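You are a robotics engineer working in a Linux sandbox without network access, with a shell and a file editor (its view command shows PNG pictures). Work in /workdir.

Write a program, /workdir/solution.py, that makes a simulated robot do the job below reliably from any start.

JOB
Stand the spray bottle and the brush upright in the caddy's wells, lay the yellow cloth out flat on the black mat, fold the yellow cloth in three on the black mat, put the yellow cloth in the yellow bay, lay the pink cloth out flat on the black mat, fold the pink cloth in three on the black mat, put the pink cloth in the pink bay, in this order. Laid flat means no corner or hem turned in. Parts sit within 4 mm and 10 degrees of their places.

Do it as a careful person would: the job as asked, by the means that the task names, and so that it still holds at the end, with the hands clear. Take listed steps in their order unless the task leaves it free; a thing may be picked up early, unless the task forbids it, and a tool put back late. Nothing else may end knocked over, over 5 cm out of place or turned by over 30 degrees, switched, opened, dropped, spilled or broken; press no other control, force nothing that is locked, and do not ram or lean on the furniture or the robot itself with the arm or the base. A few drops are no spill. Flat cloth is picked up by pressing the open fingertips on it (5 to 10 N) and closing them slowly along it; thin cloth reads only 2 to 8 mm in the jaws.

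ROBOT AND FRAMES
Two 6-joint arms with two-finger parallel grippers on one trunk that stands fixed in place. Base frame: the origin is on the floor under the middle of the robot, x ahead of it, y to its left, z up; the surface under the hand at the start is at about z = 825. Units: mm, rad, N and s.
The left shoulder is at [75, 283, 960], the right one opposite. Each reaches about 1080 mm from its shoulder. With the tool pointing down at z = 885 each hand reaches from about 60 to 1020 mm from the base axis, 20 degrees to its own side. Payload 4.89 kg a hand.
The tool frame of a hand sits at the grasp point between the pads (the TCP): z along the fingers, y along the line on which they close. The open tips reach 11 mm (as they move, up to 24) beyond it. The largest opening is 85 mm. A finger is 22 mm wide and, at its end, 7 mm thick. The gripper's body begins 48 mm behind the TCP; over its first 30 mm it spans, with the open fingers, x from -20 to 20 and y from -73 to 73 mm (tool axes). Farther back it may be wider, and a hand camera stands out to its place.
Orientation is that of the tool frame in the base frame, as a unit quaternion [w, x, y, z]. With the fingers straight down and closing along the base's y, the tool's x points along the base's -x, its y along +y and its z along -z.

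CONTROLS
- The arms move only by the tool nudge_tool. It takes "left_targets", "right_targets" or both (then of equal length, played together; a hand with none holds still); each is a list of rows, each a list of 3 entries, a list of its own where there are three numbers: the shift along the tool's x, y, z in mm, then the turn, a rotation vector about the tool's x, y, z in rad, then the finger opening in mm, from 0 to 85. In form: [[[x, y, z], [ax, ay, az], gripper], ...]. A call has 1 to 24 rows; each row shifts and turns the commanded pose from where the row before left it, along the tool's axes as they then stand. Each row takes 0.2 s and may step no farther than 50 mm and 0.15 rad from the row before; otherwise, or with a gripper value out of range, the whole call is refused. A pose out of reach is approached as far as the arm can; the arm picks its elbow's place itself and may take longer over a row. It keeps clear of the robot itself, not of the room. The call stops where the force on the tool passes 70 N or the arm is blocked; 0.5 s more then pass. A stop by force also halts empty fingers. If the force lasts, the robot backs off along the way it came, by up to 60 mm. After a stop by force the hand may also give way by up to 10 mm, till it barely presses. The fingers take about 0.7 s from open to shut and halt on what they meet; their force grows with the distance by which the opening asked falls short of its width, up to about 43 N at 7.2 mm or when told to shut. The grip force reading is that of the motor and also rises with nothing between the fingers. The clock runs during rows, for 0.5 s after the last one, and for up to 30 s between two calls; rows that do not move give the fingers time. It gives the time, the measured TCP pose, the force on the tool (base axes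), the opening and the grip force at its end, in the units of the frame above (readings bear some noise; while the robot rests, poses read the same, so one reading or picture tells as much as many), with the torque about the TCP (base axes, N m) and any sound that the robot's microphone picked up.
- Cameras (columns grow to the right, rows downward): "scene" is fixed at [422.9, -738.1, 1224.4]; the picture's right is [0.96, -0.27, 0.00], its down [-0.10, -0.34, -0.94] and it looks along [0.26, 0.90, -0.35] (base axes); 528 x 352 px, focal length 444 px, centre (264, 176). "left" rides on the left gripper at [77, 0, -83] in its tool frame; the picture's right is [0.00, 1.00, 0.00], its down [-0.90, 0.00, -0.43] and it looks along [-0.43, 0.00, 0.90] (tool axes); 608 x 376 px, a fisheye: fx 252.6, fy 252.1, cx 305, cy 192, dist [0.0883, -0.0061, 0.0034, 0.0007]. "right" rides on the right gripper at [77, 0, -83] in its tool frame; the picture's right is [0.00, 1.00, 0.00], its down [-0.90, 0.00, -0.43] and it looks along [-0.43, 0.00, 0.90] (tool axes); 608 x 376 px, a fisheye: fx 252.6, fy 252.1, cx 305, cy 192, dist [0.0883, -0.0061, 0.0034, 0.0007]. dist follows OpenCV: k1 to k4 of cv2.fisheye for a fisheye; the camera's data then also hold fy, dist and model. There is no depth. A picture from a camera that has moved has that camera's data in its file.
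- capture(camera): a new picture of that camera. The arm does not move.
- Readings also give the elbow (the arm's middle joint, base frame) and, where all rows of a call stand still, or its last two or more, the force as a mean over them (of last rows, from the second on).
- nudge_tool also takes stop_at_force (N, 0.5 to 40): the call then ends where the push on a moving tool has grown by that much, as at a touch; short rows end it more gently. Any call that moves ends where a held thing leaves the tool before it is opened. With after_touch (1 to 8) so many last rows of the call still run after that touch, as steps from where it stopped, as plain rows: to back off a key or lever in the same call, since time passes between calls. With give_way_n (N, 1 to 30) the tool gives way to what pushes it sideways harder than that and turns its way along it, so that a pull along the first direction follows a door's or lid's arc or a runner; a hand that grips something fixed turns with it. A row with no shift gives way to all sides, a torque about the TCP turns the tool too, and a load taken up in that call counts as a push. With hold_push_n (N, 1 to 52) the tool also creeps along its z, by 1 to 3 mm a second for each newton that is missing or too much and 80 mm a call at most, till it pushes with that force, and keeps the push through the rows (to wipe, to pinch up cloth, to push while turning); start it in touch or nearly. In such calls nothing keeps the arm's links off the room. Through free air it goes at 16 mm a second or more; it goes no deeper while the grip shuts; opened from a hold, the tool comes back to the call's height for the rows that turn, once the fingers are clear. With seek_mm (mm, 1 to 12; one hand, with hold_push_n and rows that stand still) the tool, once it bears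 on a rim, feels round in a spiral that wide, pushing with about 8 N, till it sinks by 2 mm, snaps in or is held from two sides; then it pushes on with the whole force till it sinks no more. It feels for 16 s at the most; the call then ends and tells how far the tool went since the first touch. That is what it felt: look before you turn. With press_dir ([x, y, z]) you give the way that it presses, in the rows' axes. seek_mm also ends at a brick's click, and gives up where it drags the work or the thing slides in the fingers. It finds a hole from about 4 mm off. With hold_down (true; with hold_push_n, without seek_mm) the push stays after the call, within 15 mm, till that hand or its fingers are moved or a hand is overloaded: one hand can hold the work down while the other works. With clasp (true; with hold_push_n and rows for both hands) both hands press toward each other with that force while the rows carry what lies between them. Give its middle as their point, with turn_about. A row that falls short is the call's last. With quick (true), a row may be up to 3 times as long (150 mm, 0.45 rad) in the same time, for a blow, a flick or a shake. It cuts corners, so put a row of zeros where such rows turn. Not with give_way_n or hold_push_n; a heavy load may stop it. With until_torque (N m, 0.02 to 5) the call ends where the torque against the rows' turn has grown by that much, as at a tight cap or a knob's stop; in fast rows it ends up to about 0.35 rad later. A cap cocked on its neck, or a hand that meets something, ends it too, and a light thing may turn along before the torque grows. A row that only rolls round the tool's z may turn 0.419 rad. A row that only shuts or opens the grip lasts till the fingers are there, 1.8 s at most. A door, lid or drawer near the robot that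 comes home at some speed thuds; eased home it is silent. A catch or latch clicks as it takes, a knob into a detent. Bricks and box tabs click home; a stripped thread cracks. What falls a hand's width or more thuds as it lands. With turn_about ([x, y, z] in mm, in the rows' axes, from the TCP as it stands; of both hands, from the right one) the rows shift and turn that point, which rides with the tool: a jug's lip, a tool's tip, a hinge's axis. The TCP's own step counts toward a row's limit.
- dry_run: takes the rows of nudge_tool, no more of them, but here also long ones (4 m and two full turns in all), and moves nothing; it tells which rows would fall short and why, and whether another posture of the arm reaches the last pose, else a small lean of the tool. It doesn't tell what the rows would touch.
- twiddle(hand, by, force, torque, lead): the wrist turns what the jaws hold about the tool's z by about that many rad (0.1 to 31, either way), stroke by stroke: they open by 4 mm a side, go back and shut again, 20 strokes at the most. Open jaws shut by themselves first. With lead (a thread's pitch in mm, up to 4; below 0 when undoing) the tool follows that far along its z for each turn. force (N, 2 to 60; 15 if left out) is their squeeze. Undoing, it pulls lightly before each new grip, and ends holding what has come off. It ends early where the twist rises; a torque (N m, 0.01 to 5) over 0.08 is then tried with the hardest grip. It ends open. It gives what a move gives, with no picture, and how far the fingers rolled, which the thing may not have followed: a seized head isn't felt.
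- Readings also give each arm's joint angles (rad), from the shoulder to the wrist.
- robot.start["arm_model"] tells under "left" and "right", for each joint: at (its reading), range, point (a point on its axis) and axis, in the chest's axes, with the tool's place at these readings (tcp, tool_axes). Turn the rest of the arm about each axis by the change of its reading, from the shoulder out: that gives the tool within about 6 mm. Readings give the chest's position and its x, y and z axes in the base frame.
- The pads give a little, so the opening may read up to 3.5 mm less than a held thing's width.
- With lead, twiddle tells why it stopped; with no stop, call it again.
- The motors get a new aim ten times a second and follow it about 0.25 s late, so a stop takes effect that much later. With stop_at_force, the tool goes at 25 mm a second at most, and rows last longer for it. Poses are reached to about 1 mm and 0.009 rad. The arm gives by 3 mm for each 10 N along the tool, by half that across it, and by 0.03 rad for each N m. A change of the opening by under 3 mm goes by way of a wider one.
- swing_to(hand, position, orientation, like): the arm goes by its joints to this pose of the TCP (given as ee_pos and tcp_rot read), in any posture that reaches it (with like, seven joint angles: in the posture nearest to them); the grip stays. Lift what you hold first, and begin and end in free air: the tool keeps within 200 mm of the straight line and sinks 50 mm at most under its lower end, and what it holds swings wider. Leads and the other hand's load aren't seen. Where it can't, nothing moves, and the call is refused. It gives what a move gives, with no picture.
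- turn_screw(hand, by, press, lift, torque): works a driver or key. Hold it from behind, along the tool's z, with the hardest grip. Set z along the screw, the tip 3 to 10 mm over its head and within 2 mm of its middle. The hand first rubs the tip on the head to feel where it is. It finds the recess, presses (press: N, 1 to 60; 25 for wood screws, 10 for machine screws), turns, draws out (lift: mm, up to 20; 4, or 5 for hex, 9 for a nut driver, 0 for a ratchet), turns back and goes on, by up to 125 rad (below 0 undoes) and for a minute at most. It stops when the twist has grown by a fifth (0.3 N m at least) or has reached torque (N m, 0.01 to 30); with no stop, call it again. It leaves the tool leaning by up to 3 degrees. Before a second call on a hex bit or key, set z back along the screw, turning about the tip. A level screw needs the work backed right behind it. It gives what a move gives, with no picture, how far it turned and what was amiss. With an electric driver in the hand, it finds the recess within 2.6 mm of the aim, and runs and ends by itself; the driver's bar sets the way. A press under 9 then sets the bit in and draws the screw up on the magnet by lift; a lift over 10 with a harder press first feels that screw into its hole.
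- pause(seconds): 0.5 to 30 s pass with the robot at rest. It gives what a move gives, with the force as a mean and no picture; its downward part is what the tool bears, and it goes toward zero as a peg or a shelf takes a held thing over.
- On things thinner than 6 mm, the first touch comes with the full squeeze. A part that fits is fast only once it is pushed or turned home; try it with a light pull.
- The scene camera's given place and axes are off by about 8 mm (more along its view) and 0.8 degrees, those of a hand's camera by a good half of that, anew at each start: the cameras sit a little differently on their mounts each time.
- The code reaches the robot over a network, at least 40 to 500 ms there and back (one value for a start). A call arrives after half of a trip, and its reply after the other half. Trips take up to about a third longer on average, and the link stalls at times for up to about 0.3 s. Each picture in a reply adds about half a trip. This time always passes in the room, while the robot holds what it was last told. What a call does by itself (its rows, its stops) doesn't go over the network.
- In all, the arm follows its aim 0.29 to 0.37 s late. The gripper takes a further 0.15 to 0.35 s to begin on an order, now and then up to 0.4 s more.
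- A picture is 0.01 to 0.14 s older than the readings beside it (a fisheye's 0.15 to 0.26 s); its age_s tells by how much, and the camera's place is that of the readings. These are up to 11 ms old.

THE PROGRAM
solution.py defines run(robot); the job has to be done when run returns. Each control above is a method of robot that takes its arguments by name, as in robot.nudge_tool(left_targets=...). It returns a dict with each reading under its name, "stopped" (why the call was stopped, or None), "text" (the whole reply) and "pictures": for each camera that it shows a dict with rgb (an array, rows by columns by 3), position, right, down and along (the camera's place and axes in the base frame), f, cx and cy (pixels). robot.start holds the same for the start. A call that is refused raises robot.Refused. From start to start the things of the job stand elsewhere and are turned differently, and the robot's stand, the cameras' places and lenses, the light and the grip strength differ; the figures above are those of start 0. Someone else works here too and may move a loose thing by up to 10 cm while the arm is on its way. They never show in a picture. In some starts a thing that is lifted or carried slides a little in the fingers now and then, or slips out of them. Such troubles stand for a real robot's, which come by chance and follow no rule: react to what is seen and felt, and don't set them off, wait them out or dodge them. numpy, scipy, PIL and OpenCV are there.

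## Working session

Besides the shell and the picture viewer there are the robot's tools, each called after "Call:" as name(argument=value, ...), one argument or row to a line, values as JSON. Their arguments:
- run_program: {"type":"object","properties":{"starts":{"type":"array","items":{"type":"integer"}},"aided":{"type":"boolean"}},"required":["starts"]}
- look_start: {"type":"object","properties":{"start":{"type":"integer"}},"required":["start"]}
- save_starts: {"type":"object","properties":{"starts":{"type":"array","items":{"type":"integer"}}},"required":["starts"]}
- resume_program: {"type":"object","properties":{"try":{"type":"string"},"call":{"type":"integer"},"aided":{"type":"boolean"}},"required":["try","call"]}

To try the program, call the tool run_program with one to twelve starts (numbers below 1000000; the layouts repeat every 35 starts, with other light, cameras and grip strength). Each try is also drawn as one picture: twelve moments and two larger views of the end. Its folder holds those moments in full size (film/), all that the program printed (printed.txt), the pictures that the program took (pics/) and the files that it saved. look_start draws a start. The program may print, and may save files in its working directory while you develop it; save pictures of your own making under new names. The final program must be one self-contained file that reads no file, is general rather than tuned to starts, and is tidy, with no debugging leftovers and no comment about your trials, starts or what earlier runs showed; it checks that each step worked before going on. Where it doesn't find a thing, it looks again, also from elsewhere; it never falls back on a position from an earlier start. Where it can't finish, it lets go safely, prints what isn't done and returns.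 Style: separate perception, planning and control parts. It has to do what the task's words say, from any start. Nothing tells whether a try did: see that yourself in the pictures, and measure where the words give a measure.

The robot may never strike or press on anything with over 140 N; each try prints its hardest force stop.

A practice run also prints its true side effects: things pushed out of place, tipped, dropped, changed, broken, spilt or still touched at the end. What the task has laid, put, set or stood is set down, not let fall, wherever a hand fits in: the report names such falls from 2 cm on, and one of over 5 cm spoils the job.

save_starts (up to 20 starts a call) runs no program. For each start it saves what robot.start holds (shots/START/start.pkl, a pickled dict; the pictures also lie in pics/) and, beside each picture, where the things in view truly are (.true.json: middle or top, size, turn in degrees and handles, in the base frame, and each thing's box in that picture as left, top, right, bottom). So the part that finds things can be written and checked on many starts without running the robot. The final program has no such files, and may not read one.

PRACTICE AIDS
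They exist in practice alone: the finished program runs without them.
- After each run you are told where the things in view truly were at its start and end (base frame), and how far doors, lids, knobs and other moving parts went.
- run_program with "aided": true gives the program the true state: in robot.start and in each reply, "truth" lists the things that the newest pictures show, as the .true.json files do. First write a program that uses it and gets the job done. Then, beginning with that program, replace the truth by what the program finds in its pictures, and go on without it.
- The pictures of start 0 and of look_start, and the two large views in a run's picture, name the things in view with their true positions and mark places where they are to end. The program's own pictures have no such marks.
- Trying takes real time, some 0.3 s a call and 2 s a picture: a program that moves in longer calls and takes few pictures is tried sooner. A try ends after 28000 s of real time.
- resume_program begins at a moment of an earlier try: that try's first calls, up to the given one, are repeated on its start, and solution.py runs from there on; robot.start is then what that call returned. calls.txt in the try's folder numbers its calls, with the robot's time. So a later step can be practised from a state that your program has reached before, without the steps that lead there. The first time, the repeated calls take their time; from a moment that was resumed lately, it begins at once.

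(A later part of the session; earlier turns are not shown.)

```bash
cd /workdir && cat src/32_grips.py src/40_control.py src/41_bench.py src/42_thing_hand.py
```

```text
# ----------------------------------------------------------------------------
# Planning: where and how to pinch cloth (places and directions in the mat's frame)
# ----------------------------------------------------------------------------

CORNER_OPENING, CORNER_LIP, CORNER_MARGIN = 34.0, 7.0, 17.0
SURE = 0.58                     # trust from which a tip counts as a cut corner
NEXT_CORNER = 215.0             # from the jaws, a hem's other end is nearer than this, the opposite corner farther
LEAST_GAP, LEAST_ROOM = 8.0, 6.0

# A pinch: its middle, the way from the outer finger to the inner one, the hand's yaw and lean,
# the opening that it starts with, the trust that it takes a corner, and that corner's bisector.
Pinch = namedtuple("Pinch", "at inward yaw lean opening trust bisector")

# A lane to lay cloth in: the way it is drawn, the left hand's side, the hands' way (pairs of distance along
# the lane and height), where the held corners end (middle between them, and half their distance), and its merit.
Lane = namedtuple("Lane", "drag left way middle half merit")
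OVER_EDGE = ((TABLE_EDGE - 40, 265.0), (TABLE_EDGE - 40, 130.0), (TABLE_EDGE + 15, 70.0))
FROM_ABOVE = np.array([(0.0, 270.0), (30.0, 225.0), (100.0, 175.0), (175.0, 115.0)])
HALF = CLOTH_SIDE / 2
AWAY_LANES = (Lane(V, -U, OVER_EDGE, HALF * V, HALF, 30.0), Lane(U, V, OVER_EDGE, HALF * U, HALF, 30.0))
BACK_LANES = (Lane(-V, -U, FROM_ABOVE - (205, 0), -HALF * V, HALF, 10.0),
              Lane(-U, V, FROM_ABOVE - (145, 0), -HALF * U, HALF, 0.0))
DIAGONAL_LANE = Lane(-U, V, 0.85 * FROM_ABOVE - (135, 0), np.array([-100.0, 30.0]), np.sqrt(2) * HALF, 0.0)

# How to lay cloth held at two corners: the lane and, for each hand, its pinch, its turn on the way and where it ends.
Lay = namedtuple("Lay", "lane pinches turns ends merit")


def pair_merit(a, b, distance):
    """How likely two tips with these trusts are to be the ends of one hem."""
    return a * b * np.interp(distance, [150, 190, 262, 290], [0, 1, 1, 0])


def from_tip(pinch):
    """The way from a corner's tip to the shut jaws, with the cloth laid flat."""
    aside = np.sqrt(2) * pinch.bisector - pinch.inward
    return (CORNER_LIP + CORNER_OPENING) * pinch.inward + CORNER_MARGIN * aside


class Planner:
    """Chooses poses on the mat that the arms reach and that keep clear of things and of each other."""

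    def __init__(self, mat, obstacles):
        self.mat, self.obstacles = mat, obstacles

    def pose(self, pinch, h=0.0):
        """The pose with a pinch's open fingertips h over the mat."""
        rise = 11 * np.sin(norm(pinch.lean)) - tip_rise(pinch.opening)
        return Pose(self.mat.world(pinch.at, h + rise), pinch.yaw, pinch.opening, pinch.lean)

    def pinches(self, hand, rim, inset, opening, may_lean=False):
        """The pinches that close square to the rim at a point, the least rolled first."""
        at = rim.at + inset * rim.inward
        above = self.mat.world(at, 60.0)
        across = self.mat.along(perp(rim.inward))[:2]
        lean = lean_to_reach(hand, above, across * np.sign(across @ outward(hand, above)))
        if norm(lean) > (deg(32) if may_lean else 0):
            return []
        yaws = self.mat.yaw + heading(rim.inward) + np.pi * (np.arange(-3, 3) + 0.5)
        options = [Pinch(at, rim.inward, yaw, lean, opening, rim.trust, rim.inward)
                   for yaw in sorted(yaws, key=lambda yaw: abs(yaw - arm_heading(hand, above)))
                   if in_roll_range(hand, above, yaw)]
        return [p for p in options if self.obstacles.room(hand, self.pose(p)) > LEAST_ROOM]

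    def corner_pinches(self, hand, corner, may_lean=False):
        """The pinches that close along either hem of a corner, as cloth pleats best that way."""
        options = []
        for side, bend in zip((-1, 1), corner.bends):
            along, aside = turned(corner.inward, side * deg(45)), turned(corner.inward, -side * deg(45))
            rim = Corner(corner.at + CORNER_MARGIN * aside, along, corner.trust - 0.02 * min(bend, 4))
            options += [pinch._replace(bisector=corner.inward) for pinch in
                        self.pinches(hand, rim, CORNER_LIP + CORNER_OPENING / 2, CORNER_OPENING, may_lean)]
        return options

    def single(self, outline, rng):
        """The left hand's pinch that most likely takes a corner; None if it reaches no rim."""
        options = []
        for corner in outline.corners:
            options += self.corner_pinches(LEFT, corner, True) if corner.trust > 0.25 else []
        rims = [outline.rim_point(i) for i in range(0, len(outline.points), 30) if not outline.hidden[i]]
        for rim in outline.corners + rims:
            options += self.pinches(LEFT, rim._replace(trust=0.0), 30.0, 40.0, True)

        def merit(pinch):
            facing = direction(pinch.yaw - self.mat.yaw) @ turned(pinch.bisector, deg(45))
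            return (pinch.trust + norm(pinch.at - outline.centre) / 600 - norm(pinch.lean) / 3 + 0.04 * facing
                    - self.trail_turn(pinch)[1] + rng.uniform(0, 0.03))
        return max(options, key=merit, default=None)

    def trail_turn(self, pinch, offset=0.0):
        """The left hand's turn that lets the cloth trail behind its corner, and its cost."""
        best = heading(-V) - heading(pinch.bisector) + offset
        turns = [(wrap(best) + k * np.pi, 0.3 * (k % 2)) for k in range(-2, 3)]
        return min(((turn, cost + 0.02 * abs(turn)) for turn, cost in turns
                    if all(in_roll_range(LEFT, self.mat.world((0, v)), pinch.yaw + turn) for v in (-110, 250))),
                   key=lambda option: option[1])

    def hem(self, outline, rng):
        """The best lay that starts with pinching two sure corners of one hem; None if there is none."""
        sure, options = [corner for corner in outline.corners if corner.trust > SURE], []
        for a, b in permutations(sure, 2):
            merit = pair_merit(a.trust, b.trust, norm(a.at - b.at))
            lay = merit > 0.25 and self.lay(self.corner_pinches(LEFT, a), self.corner_pinches(RIGHT, b))
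            if lay:
                options.append((merit + lay.merit / 120 + rng.uniform(0, 0.15), lay))
        return max(options, key=lambda option: option[0], default=(0, None))[1]

    def second(self, outline, held, may_be_opposite):
        """The lay for the right hand taking the corner opposite the left hand's, or else the next one."""
        for opposite in (True, False)[not may_be_opposite:]:
            near, far = (NEXT_CORNER, 340.0) if opposite else (135.0, NEXT_CORNER + 30 * (not may_be_opposite))
            for corner in sorted(outline.corners, key=lambda corner: -corner.trust):
                if corner.trust > SURE - 0.15 * opposite and near <= norm(corner.at - held.at) < far:
                    toward = self.mat.along(unit(corner.at - held.at))[:2]
                    leaning = [held._replace(lean=angle * toward) for angle in deg([0, 14, 28])]
                    lay = self.lay(leaning, self.corner_pinches(RIGHT, corner), opposite)
                    if lay:
                        return lay
        return None

    def lay(self, lefts, rights, diagonal=False):
        """Chooses among each hand's pinches and among the lanes that keep the cloth's upper face up."""
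        options = []
        for left, right in product(lefts, rights):
            hem = left.at - right.at
            if abs(wrap(self.mat.yaw + heading(hem) - np.pi / 2)) < deg(100):
                lanes = AWAY_LANES if cross2(hem, left.bisector + right.bisector) > 0 else BACK_LANES
                options += [self._lay_in(lane, {LEFT: left, RIGHT: right}) for lane in ([DIAGONAL_LANE] if diagonal else lanes)]
        return max(filter(None, options), key=lambda lay: lay.merit, default=None)

    def _lay_in(self, lane, pinches):
        """The lay with these pinches in a lane; None if the wrists or the room between the hands don't allow it."""
        left, right = pinches[LEFT], pinches[RIGHT]
        swing = wrap(heading(lane.left) - heading(left.at - right.at))
        inward = {h: -SIDE[h] * lane.left - lane.drag * (lane is not DIAGONAL_LANE) for h in HANDS}
        turns = {h: wrap(heading(inward[h]) - heading(pinches[h].bisector), swing) for h in HANDS}
        ends = {h: lane.middle + SIDE[h] * lane.half * lane.left + turned(from_tip(pinches[h]), turns[h]) for h in HANDS}
        places = {h: [self.mat.world(ends[h] - t * lane.drag) for t in (290, 0)] for h in HANDS}
        if not all(in_roll_range(h, p, pinches[h].yaw + turns[h]) for h in HANDS for p in places[h]):
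            return None
        gaps = [gap_between(self.pose(left), self.pose(right, h)) for h in (0.0, 40.0)]
        for t in (0.0, 0.5, 1.0):
            gaps.append(gap_between(*(Pose(places[h][1], pinches[h].yaw + swing * (1 - t) + turns[h] * t, 0.0, UPRIGHT)
                                      for h in HANDS)))
        rolled = sum(abs(pinches[h].yaw - arm_heading(h, places[h][1])) for h in HANDS)
        across_hem = sum(abs(turned(pinches[h].inward, turns[h]) @ lane.drag) for h in HANDS)
        merit = lane.merit + min(*gaps, 20.0) + 15 * across_hem - rolled - 4 * abs(swing) - 30 * norm(left.lean)
        return Lay(lane, pinches, turns, ends, merit) if min(gaps) > LEAST_GAP else None

    def pair(self, corners, inset, opening):
        """A pinch for each hand at its own place on the rim, with the most room between the hands."""
        options = [{LEFT: left, RIGHT: right} for left in self.pinches(LEFT, corners[LEFT], inset, opening)
                   for right in self.pinches(RIGHT, corners[RIGHT], inset, opening)]
        return max(options, key=lambda o: min(gap_between(self.pose(o[LEFT]), self.pose(o[RIGHT])), 60.0), default=None)

    def view(self, hand, centre, looks, yaw):
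        """A pose from which a hand's camera sees the table round a place, looking along one of these ways."""
        height, ahead = (231.0, 45.0) if hand == RIGHT else (180.0, -10.0)
        poses = [Pose(self.mat.world(centre + ahead * look, height), self.mat.yaw + heading(look) + k * 2 * np.pi,
                      OPEN, UPRIGHT) for look in looks for k in (-1, 0, 1)]
        pose = min((p for p in poses if in_roll_range(hand, p.p, p.yaw)), key=lambda p: abs(p.yaw - yaw))
        while not reaches(hand, pose.p):
            pose = pose._replace(p=pose.p - np.r_[10 * outward(hand, pose.p), 0.0])
        return pose

    def free_yaw(self, hand, places, yaw):
        """The yaw nearest to the given one at which shut fingers stand freely on these places."""
        def merit(turn):
            poses = [Pose(self.mat.world(at), yaw + turn, 0.0, UPRIGHT) for at in places]
            allowed = all(in_roll_range(hand, pose.p, pose.yaw) for pose in poses)
            return allowed, min(15.0, *(self.obstacles.room(hand, pose) for pose in poses)), -abs(turn)
        return yaw + max(deg(np.arange(-180, 181, 20.0)), key=merit)


def square_for(box):
    """The flat cloth's place nearest to a box that lies well within the mat: middle and axes."""
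    angle = np.clip(box.angle, -deg(5), deg(5))
    play = MAT_SIDE / 2 - 14 - HALF * (np.cos(angle) + abs(np.sin(angle)))
    return np.clip(box.centre, -play, play), np.array([direction(angle), perp(direction(angle))])


def corner_moves(box):
    """For each corner of a box, the place to press and the shift that brings it to its place on the mat."""
    centre, axes = square_for(box)
    moves = {}
    for signs in BOX_CORNERS:
        tip, goal = box.tip(signs), centre + np.array(signs) * HALF @ axes
        sharp = tip.trust > 0.3
        moves[signs] = (tip.at + (16 if sharp else 38) * box.inward(signs), goal - (tip.at if sharp else box.corner(signs)))
    return moves


def by_hand(moves, pair):
    right, left = sorted(pair, key=lambda signs: 1.1 * signs[1] - signs[0])
    return {LEFT: moves[left], RIGHT: moves[right]}


def smoothing_moves(box):
    """Which two corners to draw where: by hand, the place to press and its shift."""
    moves = corner_moves(box)
    pull = {signs: -shift @ box.inward(signs) for signs, (_, shift) in moves.items()}
    if norm(square_for(box)[0] - box.centre) > 16:
        return by_hand(moves, sorted(BOX_CORNERS, key=pull.get)[2:])
    diagonals = BOX_CORNERS[::2], BOX_CORNERS[1::2]
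    return by_hand(moves, max(diagonals, key=lambda pair: sum(norm(moves[s][1]) + pull[s] for s in pair)))


def stretching_moves(box):
    """The moves that draw a wave out where the cloth is narrowest from hem to hem; None if it has none."""
    chords = [[box.hem_point(k, side, across) for side in (-1, 1)] for k in (0, 1) for across in range(-80, 81, 40)]
    low, high = min(chords, key=lambda ends: norm(ends[1] - ends[0]))
    short, out = CLOTH_SIDE - norm(high - low), unit(high - low)
    if short < 4:
        return None
    ends = {tuple(side * out): (end - 14 * side * out, side * (short / 2 + 1) * out) for side, end in ((-1, low), (1, high))}
    return by_hand(ends, list(ends))


def unrolling_moves(box, signs, on_top):
    """The moves that roll a turned corner out: one on top is stroked outward, one beneath drawn inward."""
    moves, opposite = corner_moves(box), (-signs[0], -signs[1])
    depth, inward = box.missing(signs), box.inward(signs)
    start, length = (0.7 * depth + 6, -2 * depth - 12) if on_top else (8.0, 1.6 * depth + 12)
    moves[signs] = (box.corner(signs) + (depth + start) * inward, length * inward)
    moves[opposite] = (moves[opposite][0], np.zeros(2))
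    return by_hand(moves, (signs, opposite))


# ----------------------------------------------------------------------------
# Control: the two hands
# ----------------------------------------------------------------------------

MAX_ROWS, ROW_TURN = 24, 0.145
GIVE = 0.3                      # mm that the arm yields along the tool for each newton


class Hands:
    """Moves the hands to poses in the base frame and keeps the latest readings."""

    def __init__(self, robot):
        self.robot, self.reading = robot, robot.start
        self.aim = {h: self._measured(h, min(self.width(h), OPEN)) for h in HANDS}
        self.mount_error = {h: np.zeros(6) for h in HANDS}

    def pos(self, hand):
        return np.array(self.reading[hand + "_ee_pos"], float) + TIP * self.axes(hand)[:, 2]

    def axes(self, hand):
        w, x, y, z = self.reading[hand + "_tcp_rot"]
        return Rotation.from_quat([x, y, z, w]).as_matrix()

    def width(self, hand):
        return float(self.reading[hand + "_gripper_width"])

    def force(self, hand):
        return np.array(self.reading[hand + "_ft_force"], float)

    def look(self, hand):
        picture = self.robot.capture(camera=hand)["pictures"][hand]
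        return View(picture, hand, self.width(hand), self.mount_error[hand])

    def move(self, goals, step=45.0, rest=0, **options):
        """Takes each hand through its poses, both in step. False if the move ended early."""
        return self.play(self.paths(goals, step, rest), **options)

    def paths(self, goals, step=45.0, rest=0):
        goals = {h: [g] if isinstance(g, Pose) else list(g) for h, g in goals.items()}
        at = {h: self.aim[h] for h in goals}
        paths = {h: [] for h in goals}
        for leg in range(max(len(g) for g in goals.values())):
            to = {h: Pose(*(old if new is None else new for old, new in zip(at[h], g[min(leg, len(g) - 1)])))
                  for h, g in goals.items()}
            rows = int(np.ceil(max(self._rows_needed(at[h], to[h], step) for h in goals)))
            for h in goals:
                paths[h] += [blend(at[h], to[h], k / rows)._replace(grip=to[h].grip) for k in range(1, rows + 1)]
            at = to
        return {h: path + path[-1:] * rest for h, path in paths.items()}

    def least_gap(self, paths):
        """How near the hands come to each other on these paths."""
        rows = len(next(iter(paths.values())))
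        return min(gap_between(*(paths[h][k] if h in paths else self.aim[h] for h in HANDS)) for k in range(rows))

    @staticmethod
    def _rows_needed(a, b, step):
        return max(norm(b.p - a.p) / step, np.hypot(b.yaw - a.yaw, norm(b.lean - a.lean)) / ROW_TURN, 1)

    def play(self, paths, **options):
        DEBUG_gap(self, paths)
        for first in range(0, len(next(iter(paths.values()))), MAX_ROWS):
            part = {h: path[first:first + MAX_ROWS] for h, path in paths.items()}
            rows = {h + "_targets": self._rows(h, path) for h, path in part.items()}
            self.reading = self.robot.nudge_tool(**rows, **options)
            arrived = [self._follow(h, path, options) for h, path in part.items()]
            if self.reading["stopped"] or not all(arrived):
                DEBUG_stop(self, part, arrived)
                return False
        return True

    def press(self, paths, push, **options):
        """Plays paths while the hands keep pushing straight down."""
        options["hold_push_n"] = push
        if len(paths) == 1:
            (hand,) = paths
            options["press_dir"] = (-UP @ tool_axes(self.aim[hand])).tolist()
        return self.play(paths, **options)

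    def _rows(self, hand, path):
        rows, last = [], self.aim[hand]
        for pose in path:
            back = tool_axes(last).T
            turn = Rotation.from_matrix(back @ tool_axes(pose)).as_rotvec()
            rows.append([(back @ (tcp(pose) - tcp(last))).tolist(), turn.tolist(), float(np.clip(pose.grip, 0, OPEN))])
            last = pose
        return rows

    def _measured(self, hand, grip):
        yaw, lean = yaw_and_lean(self.axes(hand))
        return Pose(self.pos(hand), wrap(yaw, arm_heading(hand, self.pos(hand))), grip, lean)

    def _follow(self, hand, path, options):
        """Keeps the aim in step with the robot's commanded pose. False if the hand fell short."""
        end = path[-1]
        here = self._measured(hand, end.grip)
        askew = Rotation.from_matrix(tool_axes(end).T @ self.axes(hand)).magnitude()
        pressed = "hold_push_n" in options
        arrived = (norm(end.p - here.p) < 15.0 or pressed) and askew < 0.06
        DEBUG_follow(self, hand, path, here, askew, options)
        if self.reading["stopped"] or not arrived:
            self.aim[hand] = end._replace(p=here.p) if askew < 0.02 else here
        elif pressed:
            self.aim[hand] = end._replace(p=here.p - GIVE * self.force(hand)[2] * UP)
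        elif norm(self.force(hand)) < 4.0 and norm(end.p - here.p) > 1.5:
            self.aim[hand] = end._replace(p=here.p)
        else:
            self.aim[hand] = end
        return arrived


# ----------------------------------------------------------------------------
# Control: getting about over the table
# ----------------------------------------------------------------------------

PARKED = {LEFT: (-150.0, 330.0), RIGHT: (60.0, -310.0)}


class Bench:
    """The hands at work over the mat."""

    def __init__(self, hands, mat):
        self.hands, self.mat = hands, mat

    def where(self, hand):
        return self.mat.local(self.hands.aim[hand].p)

    def parked(self, hand):
        p = self.mat.world(PARKED[hand], 200.0)
        middle = arm_heading(hand, p)
        return Pose(p, np.clip(self.hands.aim[hand].yaw, middle - 2.2, middle + 2.2), OPEN, UPRIGHT)

    def alone(self, hand, goal):
        """Takes one hand to a pose and the other out of its way."""
        self.travel({hand: goal, OTHER[hand]: self.parked(OTHER[hand])})

    def _route(self, hand, goal, detour=0.0):
        """Up, across and down to a pose; a detour leads round by a place farther from the other hand."""
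        aim, here, there = self.hands.aim[hand], self.where(hand), self.mat.local(goal.p)
        if norm((there - here)[:2]) < 45 and abs(goal.yaw - aim.yaw) < 0.5 and not detour:
            return [goal]
        other = self.where(OTHER[hand])[:2]
        start, end = (self.mat.world(p[:2] + detour * unit(p[:2] - other), max(p[2], CLEAR)) for p in (here, there))
        return [within_reach(hand, aim._replace(p=start)), within_reach(hand, goal._replace(p=end)), goal]

    def travel(self, goals):
        """Takes hands to their poses: together, or one by one where they would meet."""
        orders = ([list(goals)], [[h] for h in goals], [[h] for h in reversed(goals)])
        ways = [(order, detour) for detour in (0.0, 40.0, 90.0) for order in orders]
        least = min(LEAST_GAP, gap_between(*(self.hands.aim[h] for h in HANDS))) - 2
        way = next((way for way in ways if self._gap_on(goals, *way) >= least), None)
        if way is None and len(goals) == 2:
            self.hands.move({h: self._route(h, self.parked(h), 40.0) for h in HANDS})
            way = max(ways, key=lambda way: self._gap_on(goals, *way))
        if way is None:
            way = max(ways, key=lambda way: self._gap_on(goals, *way))
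        if self._gap_on(goals, *way) < least - 12:
            raise Failed("the hands are in each other's way")
        for group in way[0]:
            self.hands.move({h: self._route(h, goals[h], way[1]) for h in group})

    def _gap_on(self, goals, order, detour):
        hands, start, gaps = self.hands, dict(self.hands.aim), []
        for group in order:
            paths = hands.paths({h: self._route(h, goals[h], detour) for h in group})
            gaps.append(hands.least_gap(paths))
            hands.aim.update({h: path[-1] for h, path in paths.items()})
        hands.aim = start
        return min(gaps)


# ----------------------------------------------------------------------------
# Control: handling the bottle and the brush
# ----------------------------------------------------------------------------

class ThingHand(Bench):
    """The left hand as it takes a thing, carries it and stands it down."""

    def has(self, thing):
        return thing.width - 4.5 < self.hands.width(LEFT) < thing.width + 4.5

    def over(self, pose):
        """Goes to where the hand looks down on a pose from above everything."""
        above = Pose(np.r_[pose.p[:2] - 35 * direction(pose.yaw), self.mat.origin[2] + CLEAR], pose.yaw, OPEN, UPRIGHT)
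        self.travel({LEFT: within_reach(LEFT, above)})

    def reach_down(self, pose):
        """Lowers the open hand to a pose. False if it met something on the way."""
        self.hands.move({LEFT: [pose._replace(p=np.r_[pose.p[:2], self.hands.aim[LEFT].p[2]])]})
        return self.hands.move({LEFT: pose}, step=6.0, stop_at_force=6.0)

    def shut_on(self, thing):
        opening = self.hands.aim[LEFT].grip
        self.hands.move({LEFT: [Pose(grip=w) for w in np.linspace(opening, thing.width - 8, 6)] + [Pose(grip=0.0)]}, rest=2)
        say(self.hands, ' shut', LEFT)
        return self.has(thing)

    def carry(self, thing, poses):
        """Goes through poses. False if the thing has left the fingers."""
        self.hands.move({LEFT: poses}, step=30.0)
        say(self.hands, ' carried', LEFT)
        return self.has(thing)

    def lower(self, seated, from_height):
        """Lowers the load to a touch on its way to a pose; tells how high over that the hand ended."""
        self.hands.move({LEFT: raised(seated, from_height)}, step=15.0, rest=2)
        miss = self.hands.pos(LEFT) - raised(seated, from_height).p
        self.hands.aim[LEFT] = self.hands.aim[LEFT]._replace(p=self.hands.pos(LEFT))
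        log('   miss', miss.round(1))
        self.hands.move({LEFT: [raised(seated, from_height - 2), raised(seated, -5.0)]}, step=2.2, stop_at_force=3.0)
        log('   lowered', (self.hands.pos(LEFT) - seated.p).round(1), self.hands.force(LEFT), self.hands.reading['stopped'])
        return (self.hands.pos(LEFT) - seated.p)[2]

    def insert(self, thing, seated):
        """Stands the load in a well: from the rim, by a light push and then by feeling round. True if it is in."""
        hands = self.hands
        height = self.lower(seated, WELL_DEPTH + 15.0)
        for rows, options in ((14, {}), (4, {"seek_mm": 4.0})):
            if height > WELL_DEPTH - 5 and self.has(thing):
                hands.press({LEFT: [hands.aim[LEFT]] * rows}, 5.0, **options)
                height = (hands.pos(LEFT) - seated.p)[2]
                log('   pushed', options, (hands.pos(LEFT) - seated.p).round(1), hands.force(LEFT))
        if 2.0 < height <= WELL_DEPTH - 5:
            hands.move({LEFT: raised(hands.aim[LEFT], -height - 3)}, step=2.2, stop_at_force=6.0)
            log('   sunk', (hands.pos(LEFT) - seated.p).round(1), hands.force(LEFT))
        return (hands.pos(LEFT) - seated.p)[2] < WELL_DEPTH / 2

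    def let_go(self, thing, opening):
        """Eases off the push, opens the fingers and rises clear."""
        hands = self.hands
        eased = Pose(hands.pos(LEFT) + 0.3 * UP)
        hands.move({LEFT: [eased] + [Pose(grip=w) for w in np.linspace(thing.width - 4, opening, 6)]}, rest=2)
        self.rise()

    def rise(self):
        aim = self.hands.aim[LEFT]
        self.hands.move({LEFT: within_reach(LEFT, raised(aim, max(CLEAR - self.where(LEFT)[2], 0.0)))}, step=20.0)
```

```bash
cd /workdir && cat src/43_cloth_hands.py src/50_scene.py
```

```text
# ----------------------------------------------------------------------------
# Control: handling cloth
# ----------------------------------------------------------------------------

PINCH_PUSH, STROKE_PUSH = 8.0, 3.0
LEAST_CLOTH, ONE_PLEAT = 1.0, 3.3       # openings: below the first the jaws are empty
STRIP_HEIGHT, STRIP_LEAN, STRIP_RELEASE = 105.0, deg(20), 22.0


def step_tilt(step, opening):
    """The hand's tilt that sets one fingertip so much higher than the other."""
    return min(step / (opening + 7), 0.2)


class ClothHands(Bench):
    """Pinches, lays and smooths cloth. held has the pinch of each hand that holds some."""

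    def __init__(self, hands, planner):
        super().__init__(hands, planner.mat)
        self.planner, self.held = planner, {}

    def grip(self, hand):
        """A hand's pinch as the hand now stands."""
        pinch, aim = self.held[hand], self.hands.aim[hand]
        return pinch._replace(at=self.where(hand)[:2], inward=turned(pinch.inward, aim.yaw - pinch.yaw), yaw=aim.yaw,
                              lean=aim.lean, bisector=turned(pinch.bisector, aim.yaw - pinch.yaw))

    def holding(self):
        """Whether every hand still has its cloth; those that have not are struck off."""
        lost = [h for h in self.held if self.hands.width(h) < LEAST_CLOTH]
        for hand in lost:
            del self.held[hand]
        return not lost

    def _at(self, hand, h, shift=(0.0, 0.0)):
        """The present place, shifted along the mat, with the fingertips h over it."""
        return Pose(self.mat.world(self.where(hand)[:2] + shift, h + 11 * np.sin(norm(self.hands.aim[hand].lean))))

    def _work_jaws(self, openings, shifts, push, step_up=0.0):
        """Goes through openings while pressing down. Each hand shifts by so much per mm of opening,
        and tilts so that the finger which stands still is step_up higher than the other."""
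        paths = {}
        for hand, shift in shifts.items():
            start = self.hands.aim[hand]
            paths[hand] = [start] * 3
            for k, opening in enumerate(openings):
                creep = 0.03 * (k % 2) * U          # rows that move keep to their time
                offset = self.mat.along(shift * (opening - start.grip) + creep)
                sink = tip_rise(opening) - tip_rise(start.grip)
                tilt = (step_tilt(step_up, start.grip) - step_tilt(step_up, opening)) * self.mat.along(unit(shift))[:2]
                paths[hand].append(Pose(start.p + offset - sink * UP, start.yaw, opening, start.lean + tilt))
        self.hands.press(paths, push)

    def pinch(self, pinches, thickness=0.0):
        """Presses open fingertips on the cloth and draws the outer one in. True if all hold it.

        With a thickness, the inner finger stands on so much cloth and the outer one beside it.
        """
        pinches = {h: p._replace(lean=p.lean + step_tilt(thickness, p.opening) * self.mat.along(p.inward)[:2])
                   for h, p in pinches.items()}
        self.travel({h: self.planner.pose(p, 40.0) for h, p in pinches.items()})
        self.hands.move({h: self.planner.pose(p, thickness + 4.0) for h, p in pinches.items()}, step=20.0)
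        opening = max(p.opening for p in pinches.values())
        self._work_jaws(np.r_[np.linspace(opening, 0, 9)[1:], 0, 0, 0],
                        {h: -p.inward / 2 for h, p in pinches.items()}, PINCH_PUSH, thickness)
        say(self.hands, ' shut', *pinches)
        self.held.update(pinches)
        self.hands.move({h: self._at(h, thickness + 14.0)._replace(lean=p.lean) for h, p in pinches.items()}, step=10.0)
        say(self.hands, ' pinched', *pinches)
        return self.holding()

    def _lift_off(self, hands):
        self.hands.move({h: Pose(self.hands.aim[h].p + 45 * UP) for h in hands}, step=25.0)
        for hand in hands:
            self.held.pop(hand, None)
            DEBUG_snap(self.hands, hand, 'off')

    def let_go(self, hands):
        """Lowers what the hands hold, opens them and lifts them off."""
        if hands:
            self.hands.move({h: self._at(h, 12.0) for h in hands})
            self.hands.move({h: Pose(grip=45.0) for h in hands})
            self._lift_off(hands)

    def undo_pinch(self, hands, floor=0.0, extra=14.0):
        """Sets a pinched rim down with its edge outward and draws the pleat out flat."""
        if not hands:
            return
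        grips = {h: self.grip(h) for h in hands}
        self.hands.move({h: [self._at(h, floor + z, d * g.inward) for d, z in ((0.0, 11.0), (8.0, 3.0))]
                         for h, g in grips.items()}, step=8.0)
        self.stroke({h: -8.0 * g.inward for h, g in grips.items()})
        opening = max(g.opening for g in grips.values()) + extra
        self._work_jaws(np.r_[np.linspace(0, opening, 10)[1:], opening, opening],
                        {h: -g.inward / 2 for h, g in grips.items()}, STROKE_PUSH)
        self._lift_off(hands)

    def stroke(self, shifts):
        """Slides fingertips that nearly touch along the surface while they press on it."""
        goals = {h: Pose(self.hands.aim[h].p + self.mat.along(shift)) for h, shift in shifts.items()}
        paths = self.hands.paths(goals, step=6.0)
        self.hands.press({h: [self.hands.aim[h]] * 4 + path for h, path in paths.items()}, STROKE_PUSH)

    def slide(self, moves, floor=0.0):
        """Presses shut fingertips on the cloth and draws it along: by hand, a place and a shift."""
        poses = {}
        for hand, (at, shift) in moves.items():
            yaw = self.planner.free_yaw(hand, (at, at + shift), self.hands.aim[hand].yaw)
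            poses[hand] = Pose(self.mat.world(at, 40.0), yaw, 0.0, UPRIGHT)
        self.travel(poses)
        self.hands.move({h: self._at(h, floor + 3.0) for h in moves}, step=20.0)
        self.stroke({h: shift for h, (_, shift) in moves.items()})
        self.hands.move({h: self._at(h, 30.0) for h in moves}, step=25.0)

    def trail_out(self, turn):
        """Lets the cloth hang from the left hand and draws it out along the table."""
        world, (u, v, h), aim = self.mat.world, self.where(LEFT), self.hands.aim[LEFT]
        rise = [aim._replace(p=world((u, v), max(h, 60.0))),
                Pose(world((0.2 * u, v), max(h, 190.0)), aim.yaw + 0.3 * turn, 0.0, UPRIGHT),
                Pose(world((10, -60), 360.0), aim.yaw + turn, 0.0, UPRIGHT)]
        lane = (((15, -110), 360.0), ((15, -110), 326.0), ((8, 0), 271.0), ((-10, 215), 46.0), ((-10, 245), 21.0))
        if self.hands.move({LEFT: [within_reach(LEFT, pose) for pose in rise]}):
            self.hands.move({LEFT: [Pose(world(*stage)) for stage in lane]}, step=35.0)
        say(self.hands, ' trailed', LEFT)
        return self.holding()

    def _hoist(self, lay):
        """Lifts the cloth with both hands and swings it to the start of its lane."""
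        lane, start = lay.lane, {h: self.where(h)[:2] for h in HANDS}
        middle, hem = (start[LEFT] + start[RIGHT]) / 2, start[LEFT] - start[RIGHT]
        swing = wrap(heading(lane.left) - heading(hem))
        along, top = lane.way[0]
        goals = {h: [] for h in HANDS}
        for t, rise in ((0.1, 0.33), (0.3, 0.67), (0.6, 0.95), (1.0, 1.0)):
            centre = middle * (1 - t) + (along * lane.drag + (lane.middle @ lane.left) * lane.left) * t
            half = direction(heading(hem) + swing * t) * norm(hem) / 2
            for h in HANDS:
                aim = self.hands.aim[h]
                pose = Pose(self.mat.world(centre + SIDE[h] * half, top * rise), aim.yaw + lay.turns[h] * t, 0.0,
                            turned(aim.lean, swing * t))
                goals[h].append(within_reach(h, pose))
        self.hands.move(goals)
        return self.holding()

    def lay_out(self, lay):
        """Lifts the cloth, draws it taut between the hands and lays it down along the lane."""
        lane, hands = lay.lane, self.hands
        middle = (lay.ends[LEFT] + lay.ends[RIGHT]) / 2

        def stage(span, along, height, across=lane.left):
            at = along * lane.drag + (middle @ lane.left) * lane.left
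            poses = {h: hands.aim[h]._replace(p=self.mat.world(at + SIDE[h] * span / 2 * across, height)) for h in HANDS}
            upright = {h: within_reach(h, pose._replace(lean=UPRIGHT)) for h, pose in poses.items()}
            return upright if gap_between(upright[LEFT], upright[RIGHT]) > 0 else poses

        if self._hoist(lay):
            widest = min(CLOTH_SIDE + 10, norm(lay.ends[LEFT] - lay.ends[RIGHT]) + 4)
            hands.move({h: Pose(pose.p) for h, pose in stage(widest, *lane.way[0]).items()}, step=3.0, stop_at_force=1.2)
        span = norm(hands.pos(LEFT) - hands.pos(RIGHT)) - 7
        say(hands, ' taut %.0f' % span, LEFT, RIGHT)
        end, across = middle @ lane.drag, unit(lay.ends[LEFT] - lay.ends[RIGHT])
        stages = [stage(span, *point) for point in lane.way[1:]]
        stages += [stage(span, end - 45, 45.0, across), stage(span, end, 16.0, across)]
        for _ in HANDS:
            if hands.move({h: [poses[h] for poses in stages] for h in HANDS}, step=28.0):
                break
            stages = [poses for poses in stages if poses[LEFT].p[2] < hands.aim[LEFT].p[2]] or stages[-1:]
        say(hands, ' laid', LEFT, RIGHT)
        return self.holding()

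    def set_down(self):
        """Releases cloth that was drawn along: a single pleat is drawn flat, a bunch is let go."""
        if len(self.held) == 2 and gap_between(*(self.hands.aim[h]._replace(lean=UPRIGHT) for h in HANDS)) < 2:
            self._release([RIGHT])
            self.travel({RIGHT: self.parked(RIGHT)})
        self._release(list(self.held))

    def _release(self, hands):
        if any(self.hands.aim[h].lean.any() for h in hands):
            self.hands.move({h: Pose(lean=UPRIGHT) for h in hands})
        self.undo_pinch([h for h in hands if self.hands.width(h) < ONE_PLEAT or self.held[h].trust > SURE])
        self.let_go([h for h in hands if h in self.held])

    def fold_over(self, hinge, drag):
        """Carries the held pleat over a line through hinge and lets it fall forward on the far side."""
        goals = {}
        for hand in HANDS:
            at = self.where(hand)[:2]
            radius = (hinge - at) @ drag
            goals[hand] = [Pose(self.mat.world(at + drag * (radius * (1 - np.cos(t)) - 4 * t / np.pi), 9 + ARC * radius * np.sin(t)))
                           for t in np.linspace(0, np.pi, 9)[1:]]
        self.hands.move(goals, step=15.0)
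        say(self.hands, ' flipped', LEFT, RIGHT)
        for h in HANDS: DEBUG_snap(self.hands, h, 'flip')
        self.hands.move({h: [self._at(h, 9.0, opening / 2 * drag)._replace(grip=opening) for opening in (10.0, 20.0, 30.0)]
                         for h in HANDS}, rest=1)
        self._lift_off(HANDS)

    def carry_strip(self, bay, places, turn):
        """Takes folded cloth that hangs from its edge to a bay; places are the hands' own there."""
        goals = {}
        for hand, place in places.items():
            aim, over = self.hands.aim[hand], bay.world(place + 35 * U, STRIP_HEIGHT)
            lean = lean_to_reach(hand, over - 40 * UP, bay.along(U)[:2], STRIP_LEAN * bay.along(U)[:2])
            goals[hand] = [Pose(self.mat.world(self.where(hand)[:2] + 15 * U, 60.0)),
                           Pose(self.mat.world((90.0, self.mat.local(over)[1]), STRIP_HEIGHT), aim.yaw + turn),
                           Pose(over, lean=lean)]
        self.hands.move(goals, step=25.0)
        say(self.hands, ' over', LEFT, RIGHT)
        for h in HANDS: DEBUG_snap(self.hands, h, 'carry')
        return self.holding()

    def bed_strip(self, bay, places):
        """Lays the hanging cloth down in the bay, lets its edge fall outward and draws the fingers off."""
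        hands, goals = self.hands, {}
        for hand, place in places.items():
            aim = hands.aim[hand]
            low = 3.0 + (STRIP_RELEASE / 2 + 7) * np.sin(norm(aim.lean))
            goals[hand] = [Pose(bay.world(place + ahead * U, low + height),
                                lean=lean_to_reach(hand, bay.world(place + ahead * U, low + height), bay.along(U)[:2],
                                                   STRIP_LEAN * bay.along(U)[:2]))
                           for ahead, height in ((35, 52), (20, 24), (9, 7), (0, 0))]
        hands.move(goals, step=10.0, stop_at_force=10.0)
        say(hands, ' bedded', LEFT, RIGHT)
        hands.move({h: Pose(grip=STRIP_RELEASE) for h in places})
        for h in HANDS: DEBUG_snap(self.hands, h, 'open')
        hands.move({h: Pose(hands.aim[h].p + 30 * unit(UP - 0.6 * np.r_[hands.aim[h].lean, 0])) for h in places}, step=8.0)
        self._lift_off(list(places))


# ----------------------------------------------------------------------------
# The job: getting to know the table
# ----------------------------------------------------------------------------

# Each hand's poses (place, height, heading on the mat) for pictures that measure its camera's mount.
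MOUNT_VIEWS = ((LEFT, (-40, 60), 206, 90), (LEFT, (0, -50), 125, -75), (RIGHT, (60, 0), 206, 15), (RIGHT, (-50, 0), 125, 165))


class Scene:
    """The mat and the caddy, and what the hands have to keep clear of."""

    def __init__(self, hands):
        self.hands = hands
        self.mat = self._measure_mat()
        self.bench = Bench(hands, self.mat)
        self.obstacles = Obstacles(None)
        self.wells = {}

    def _measure_mat(self):
        hands = self.hands
        views = [View(hands.robot.start["pictures"][h], h, hands.width(h)) for h in HANDS]
        for shift in ((0, 0), (60, 80), (60, -160), (-120, 80)):
            if any(shift):
                hands.move({h: Pose(hands.aim[h].p + np.r_[shift, 0]) for h in HANDS})
                views = [hands.look(h) for h in HANDS]
            mat = find_mat(views)
            if mat is None:
                continue
            bench = Bench(hands, mat)
            for hand, place, height, turn in MOUNT_VIEWS:
                bench.alone(hand, Pose(mat.world(place, height), mat.yaw + deg(turn), OPEN, UPRIGHT))
                views.append(hands.look(hand))
            mat, mounts, scatter = fit_mounts(views, mat)
            log("CAL", mat.origin.round(2).tolist(), ",", round(float(np.degrees(mat.yaw)), 3), ",", [mounts[h].round(5).tolist() for h in HANDS], "#", scatter); say(hands, "cal")
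            if scatter < 1.0:
                hands.mount_error = mounts
                return mat
        raise Failed("the mat was not found")

    def floor_at(self, p):
        """The height of the table, the mat or the caddy's floor under a point; None off the table."""
        place = self.mat.local(p)[:2]
        if place.min() < TABLE_EDGE - 10 or place.max() > 520:
            return None
        if (np.abs(self.obstacles.caddy.local(p)[:2]) < CADDY_SIZE / 2).all():
            return self.obstacles.caddy.origin[2]
        return self.mat.origin[2] if np.abs(place).max() < MAT_SIDE / 2 else TABLE_Z

    def measure_caddy(self, over=(17.0, -30.0)):
        """Looks down on the caddy, which stands loose, and notes where it and its wells now are."""
        known = self.obstacles.caddy
        places = [self.mat.world(place) for place in ((300, 0), (300, 140), (200, -60), (380, 20))]
        for place in ([known.world(over)] if known else []) + places:
            pose = Pose(np.r_[place[:2], self.mat.origin[2] + 231], self.mat.yaw, OPEN, UPRIGHT)
            self.bench.alone(RIGHT, within_reach(RIGHT, pose))
            view = self.hands.look(RIGHT)
            caddy = (known and fit_caddy(view, known)) or find_caddy(view)
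            if caddy:
                log('CADDY', caddy.origin.round(1), round(np.degrees(caddy.yaw), 2))
                self.obstacles.caddy, self.caddy_view = caddy, view
                return view
        raise Failed("the caddy was not found")
```

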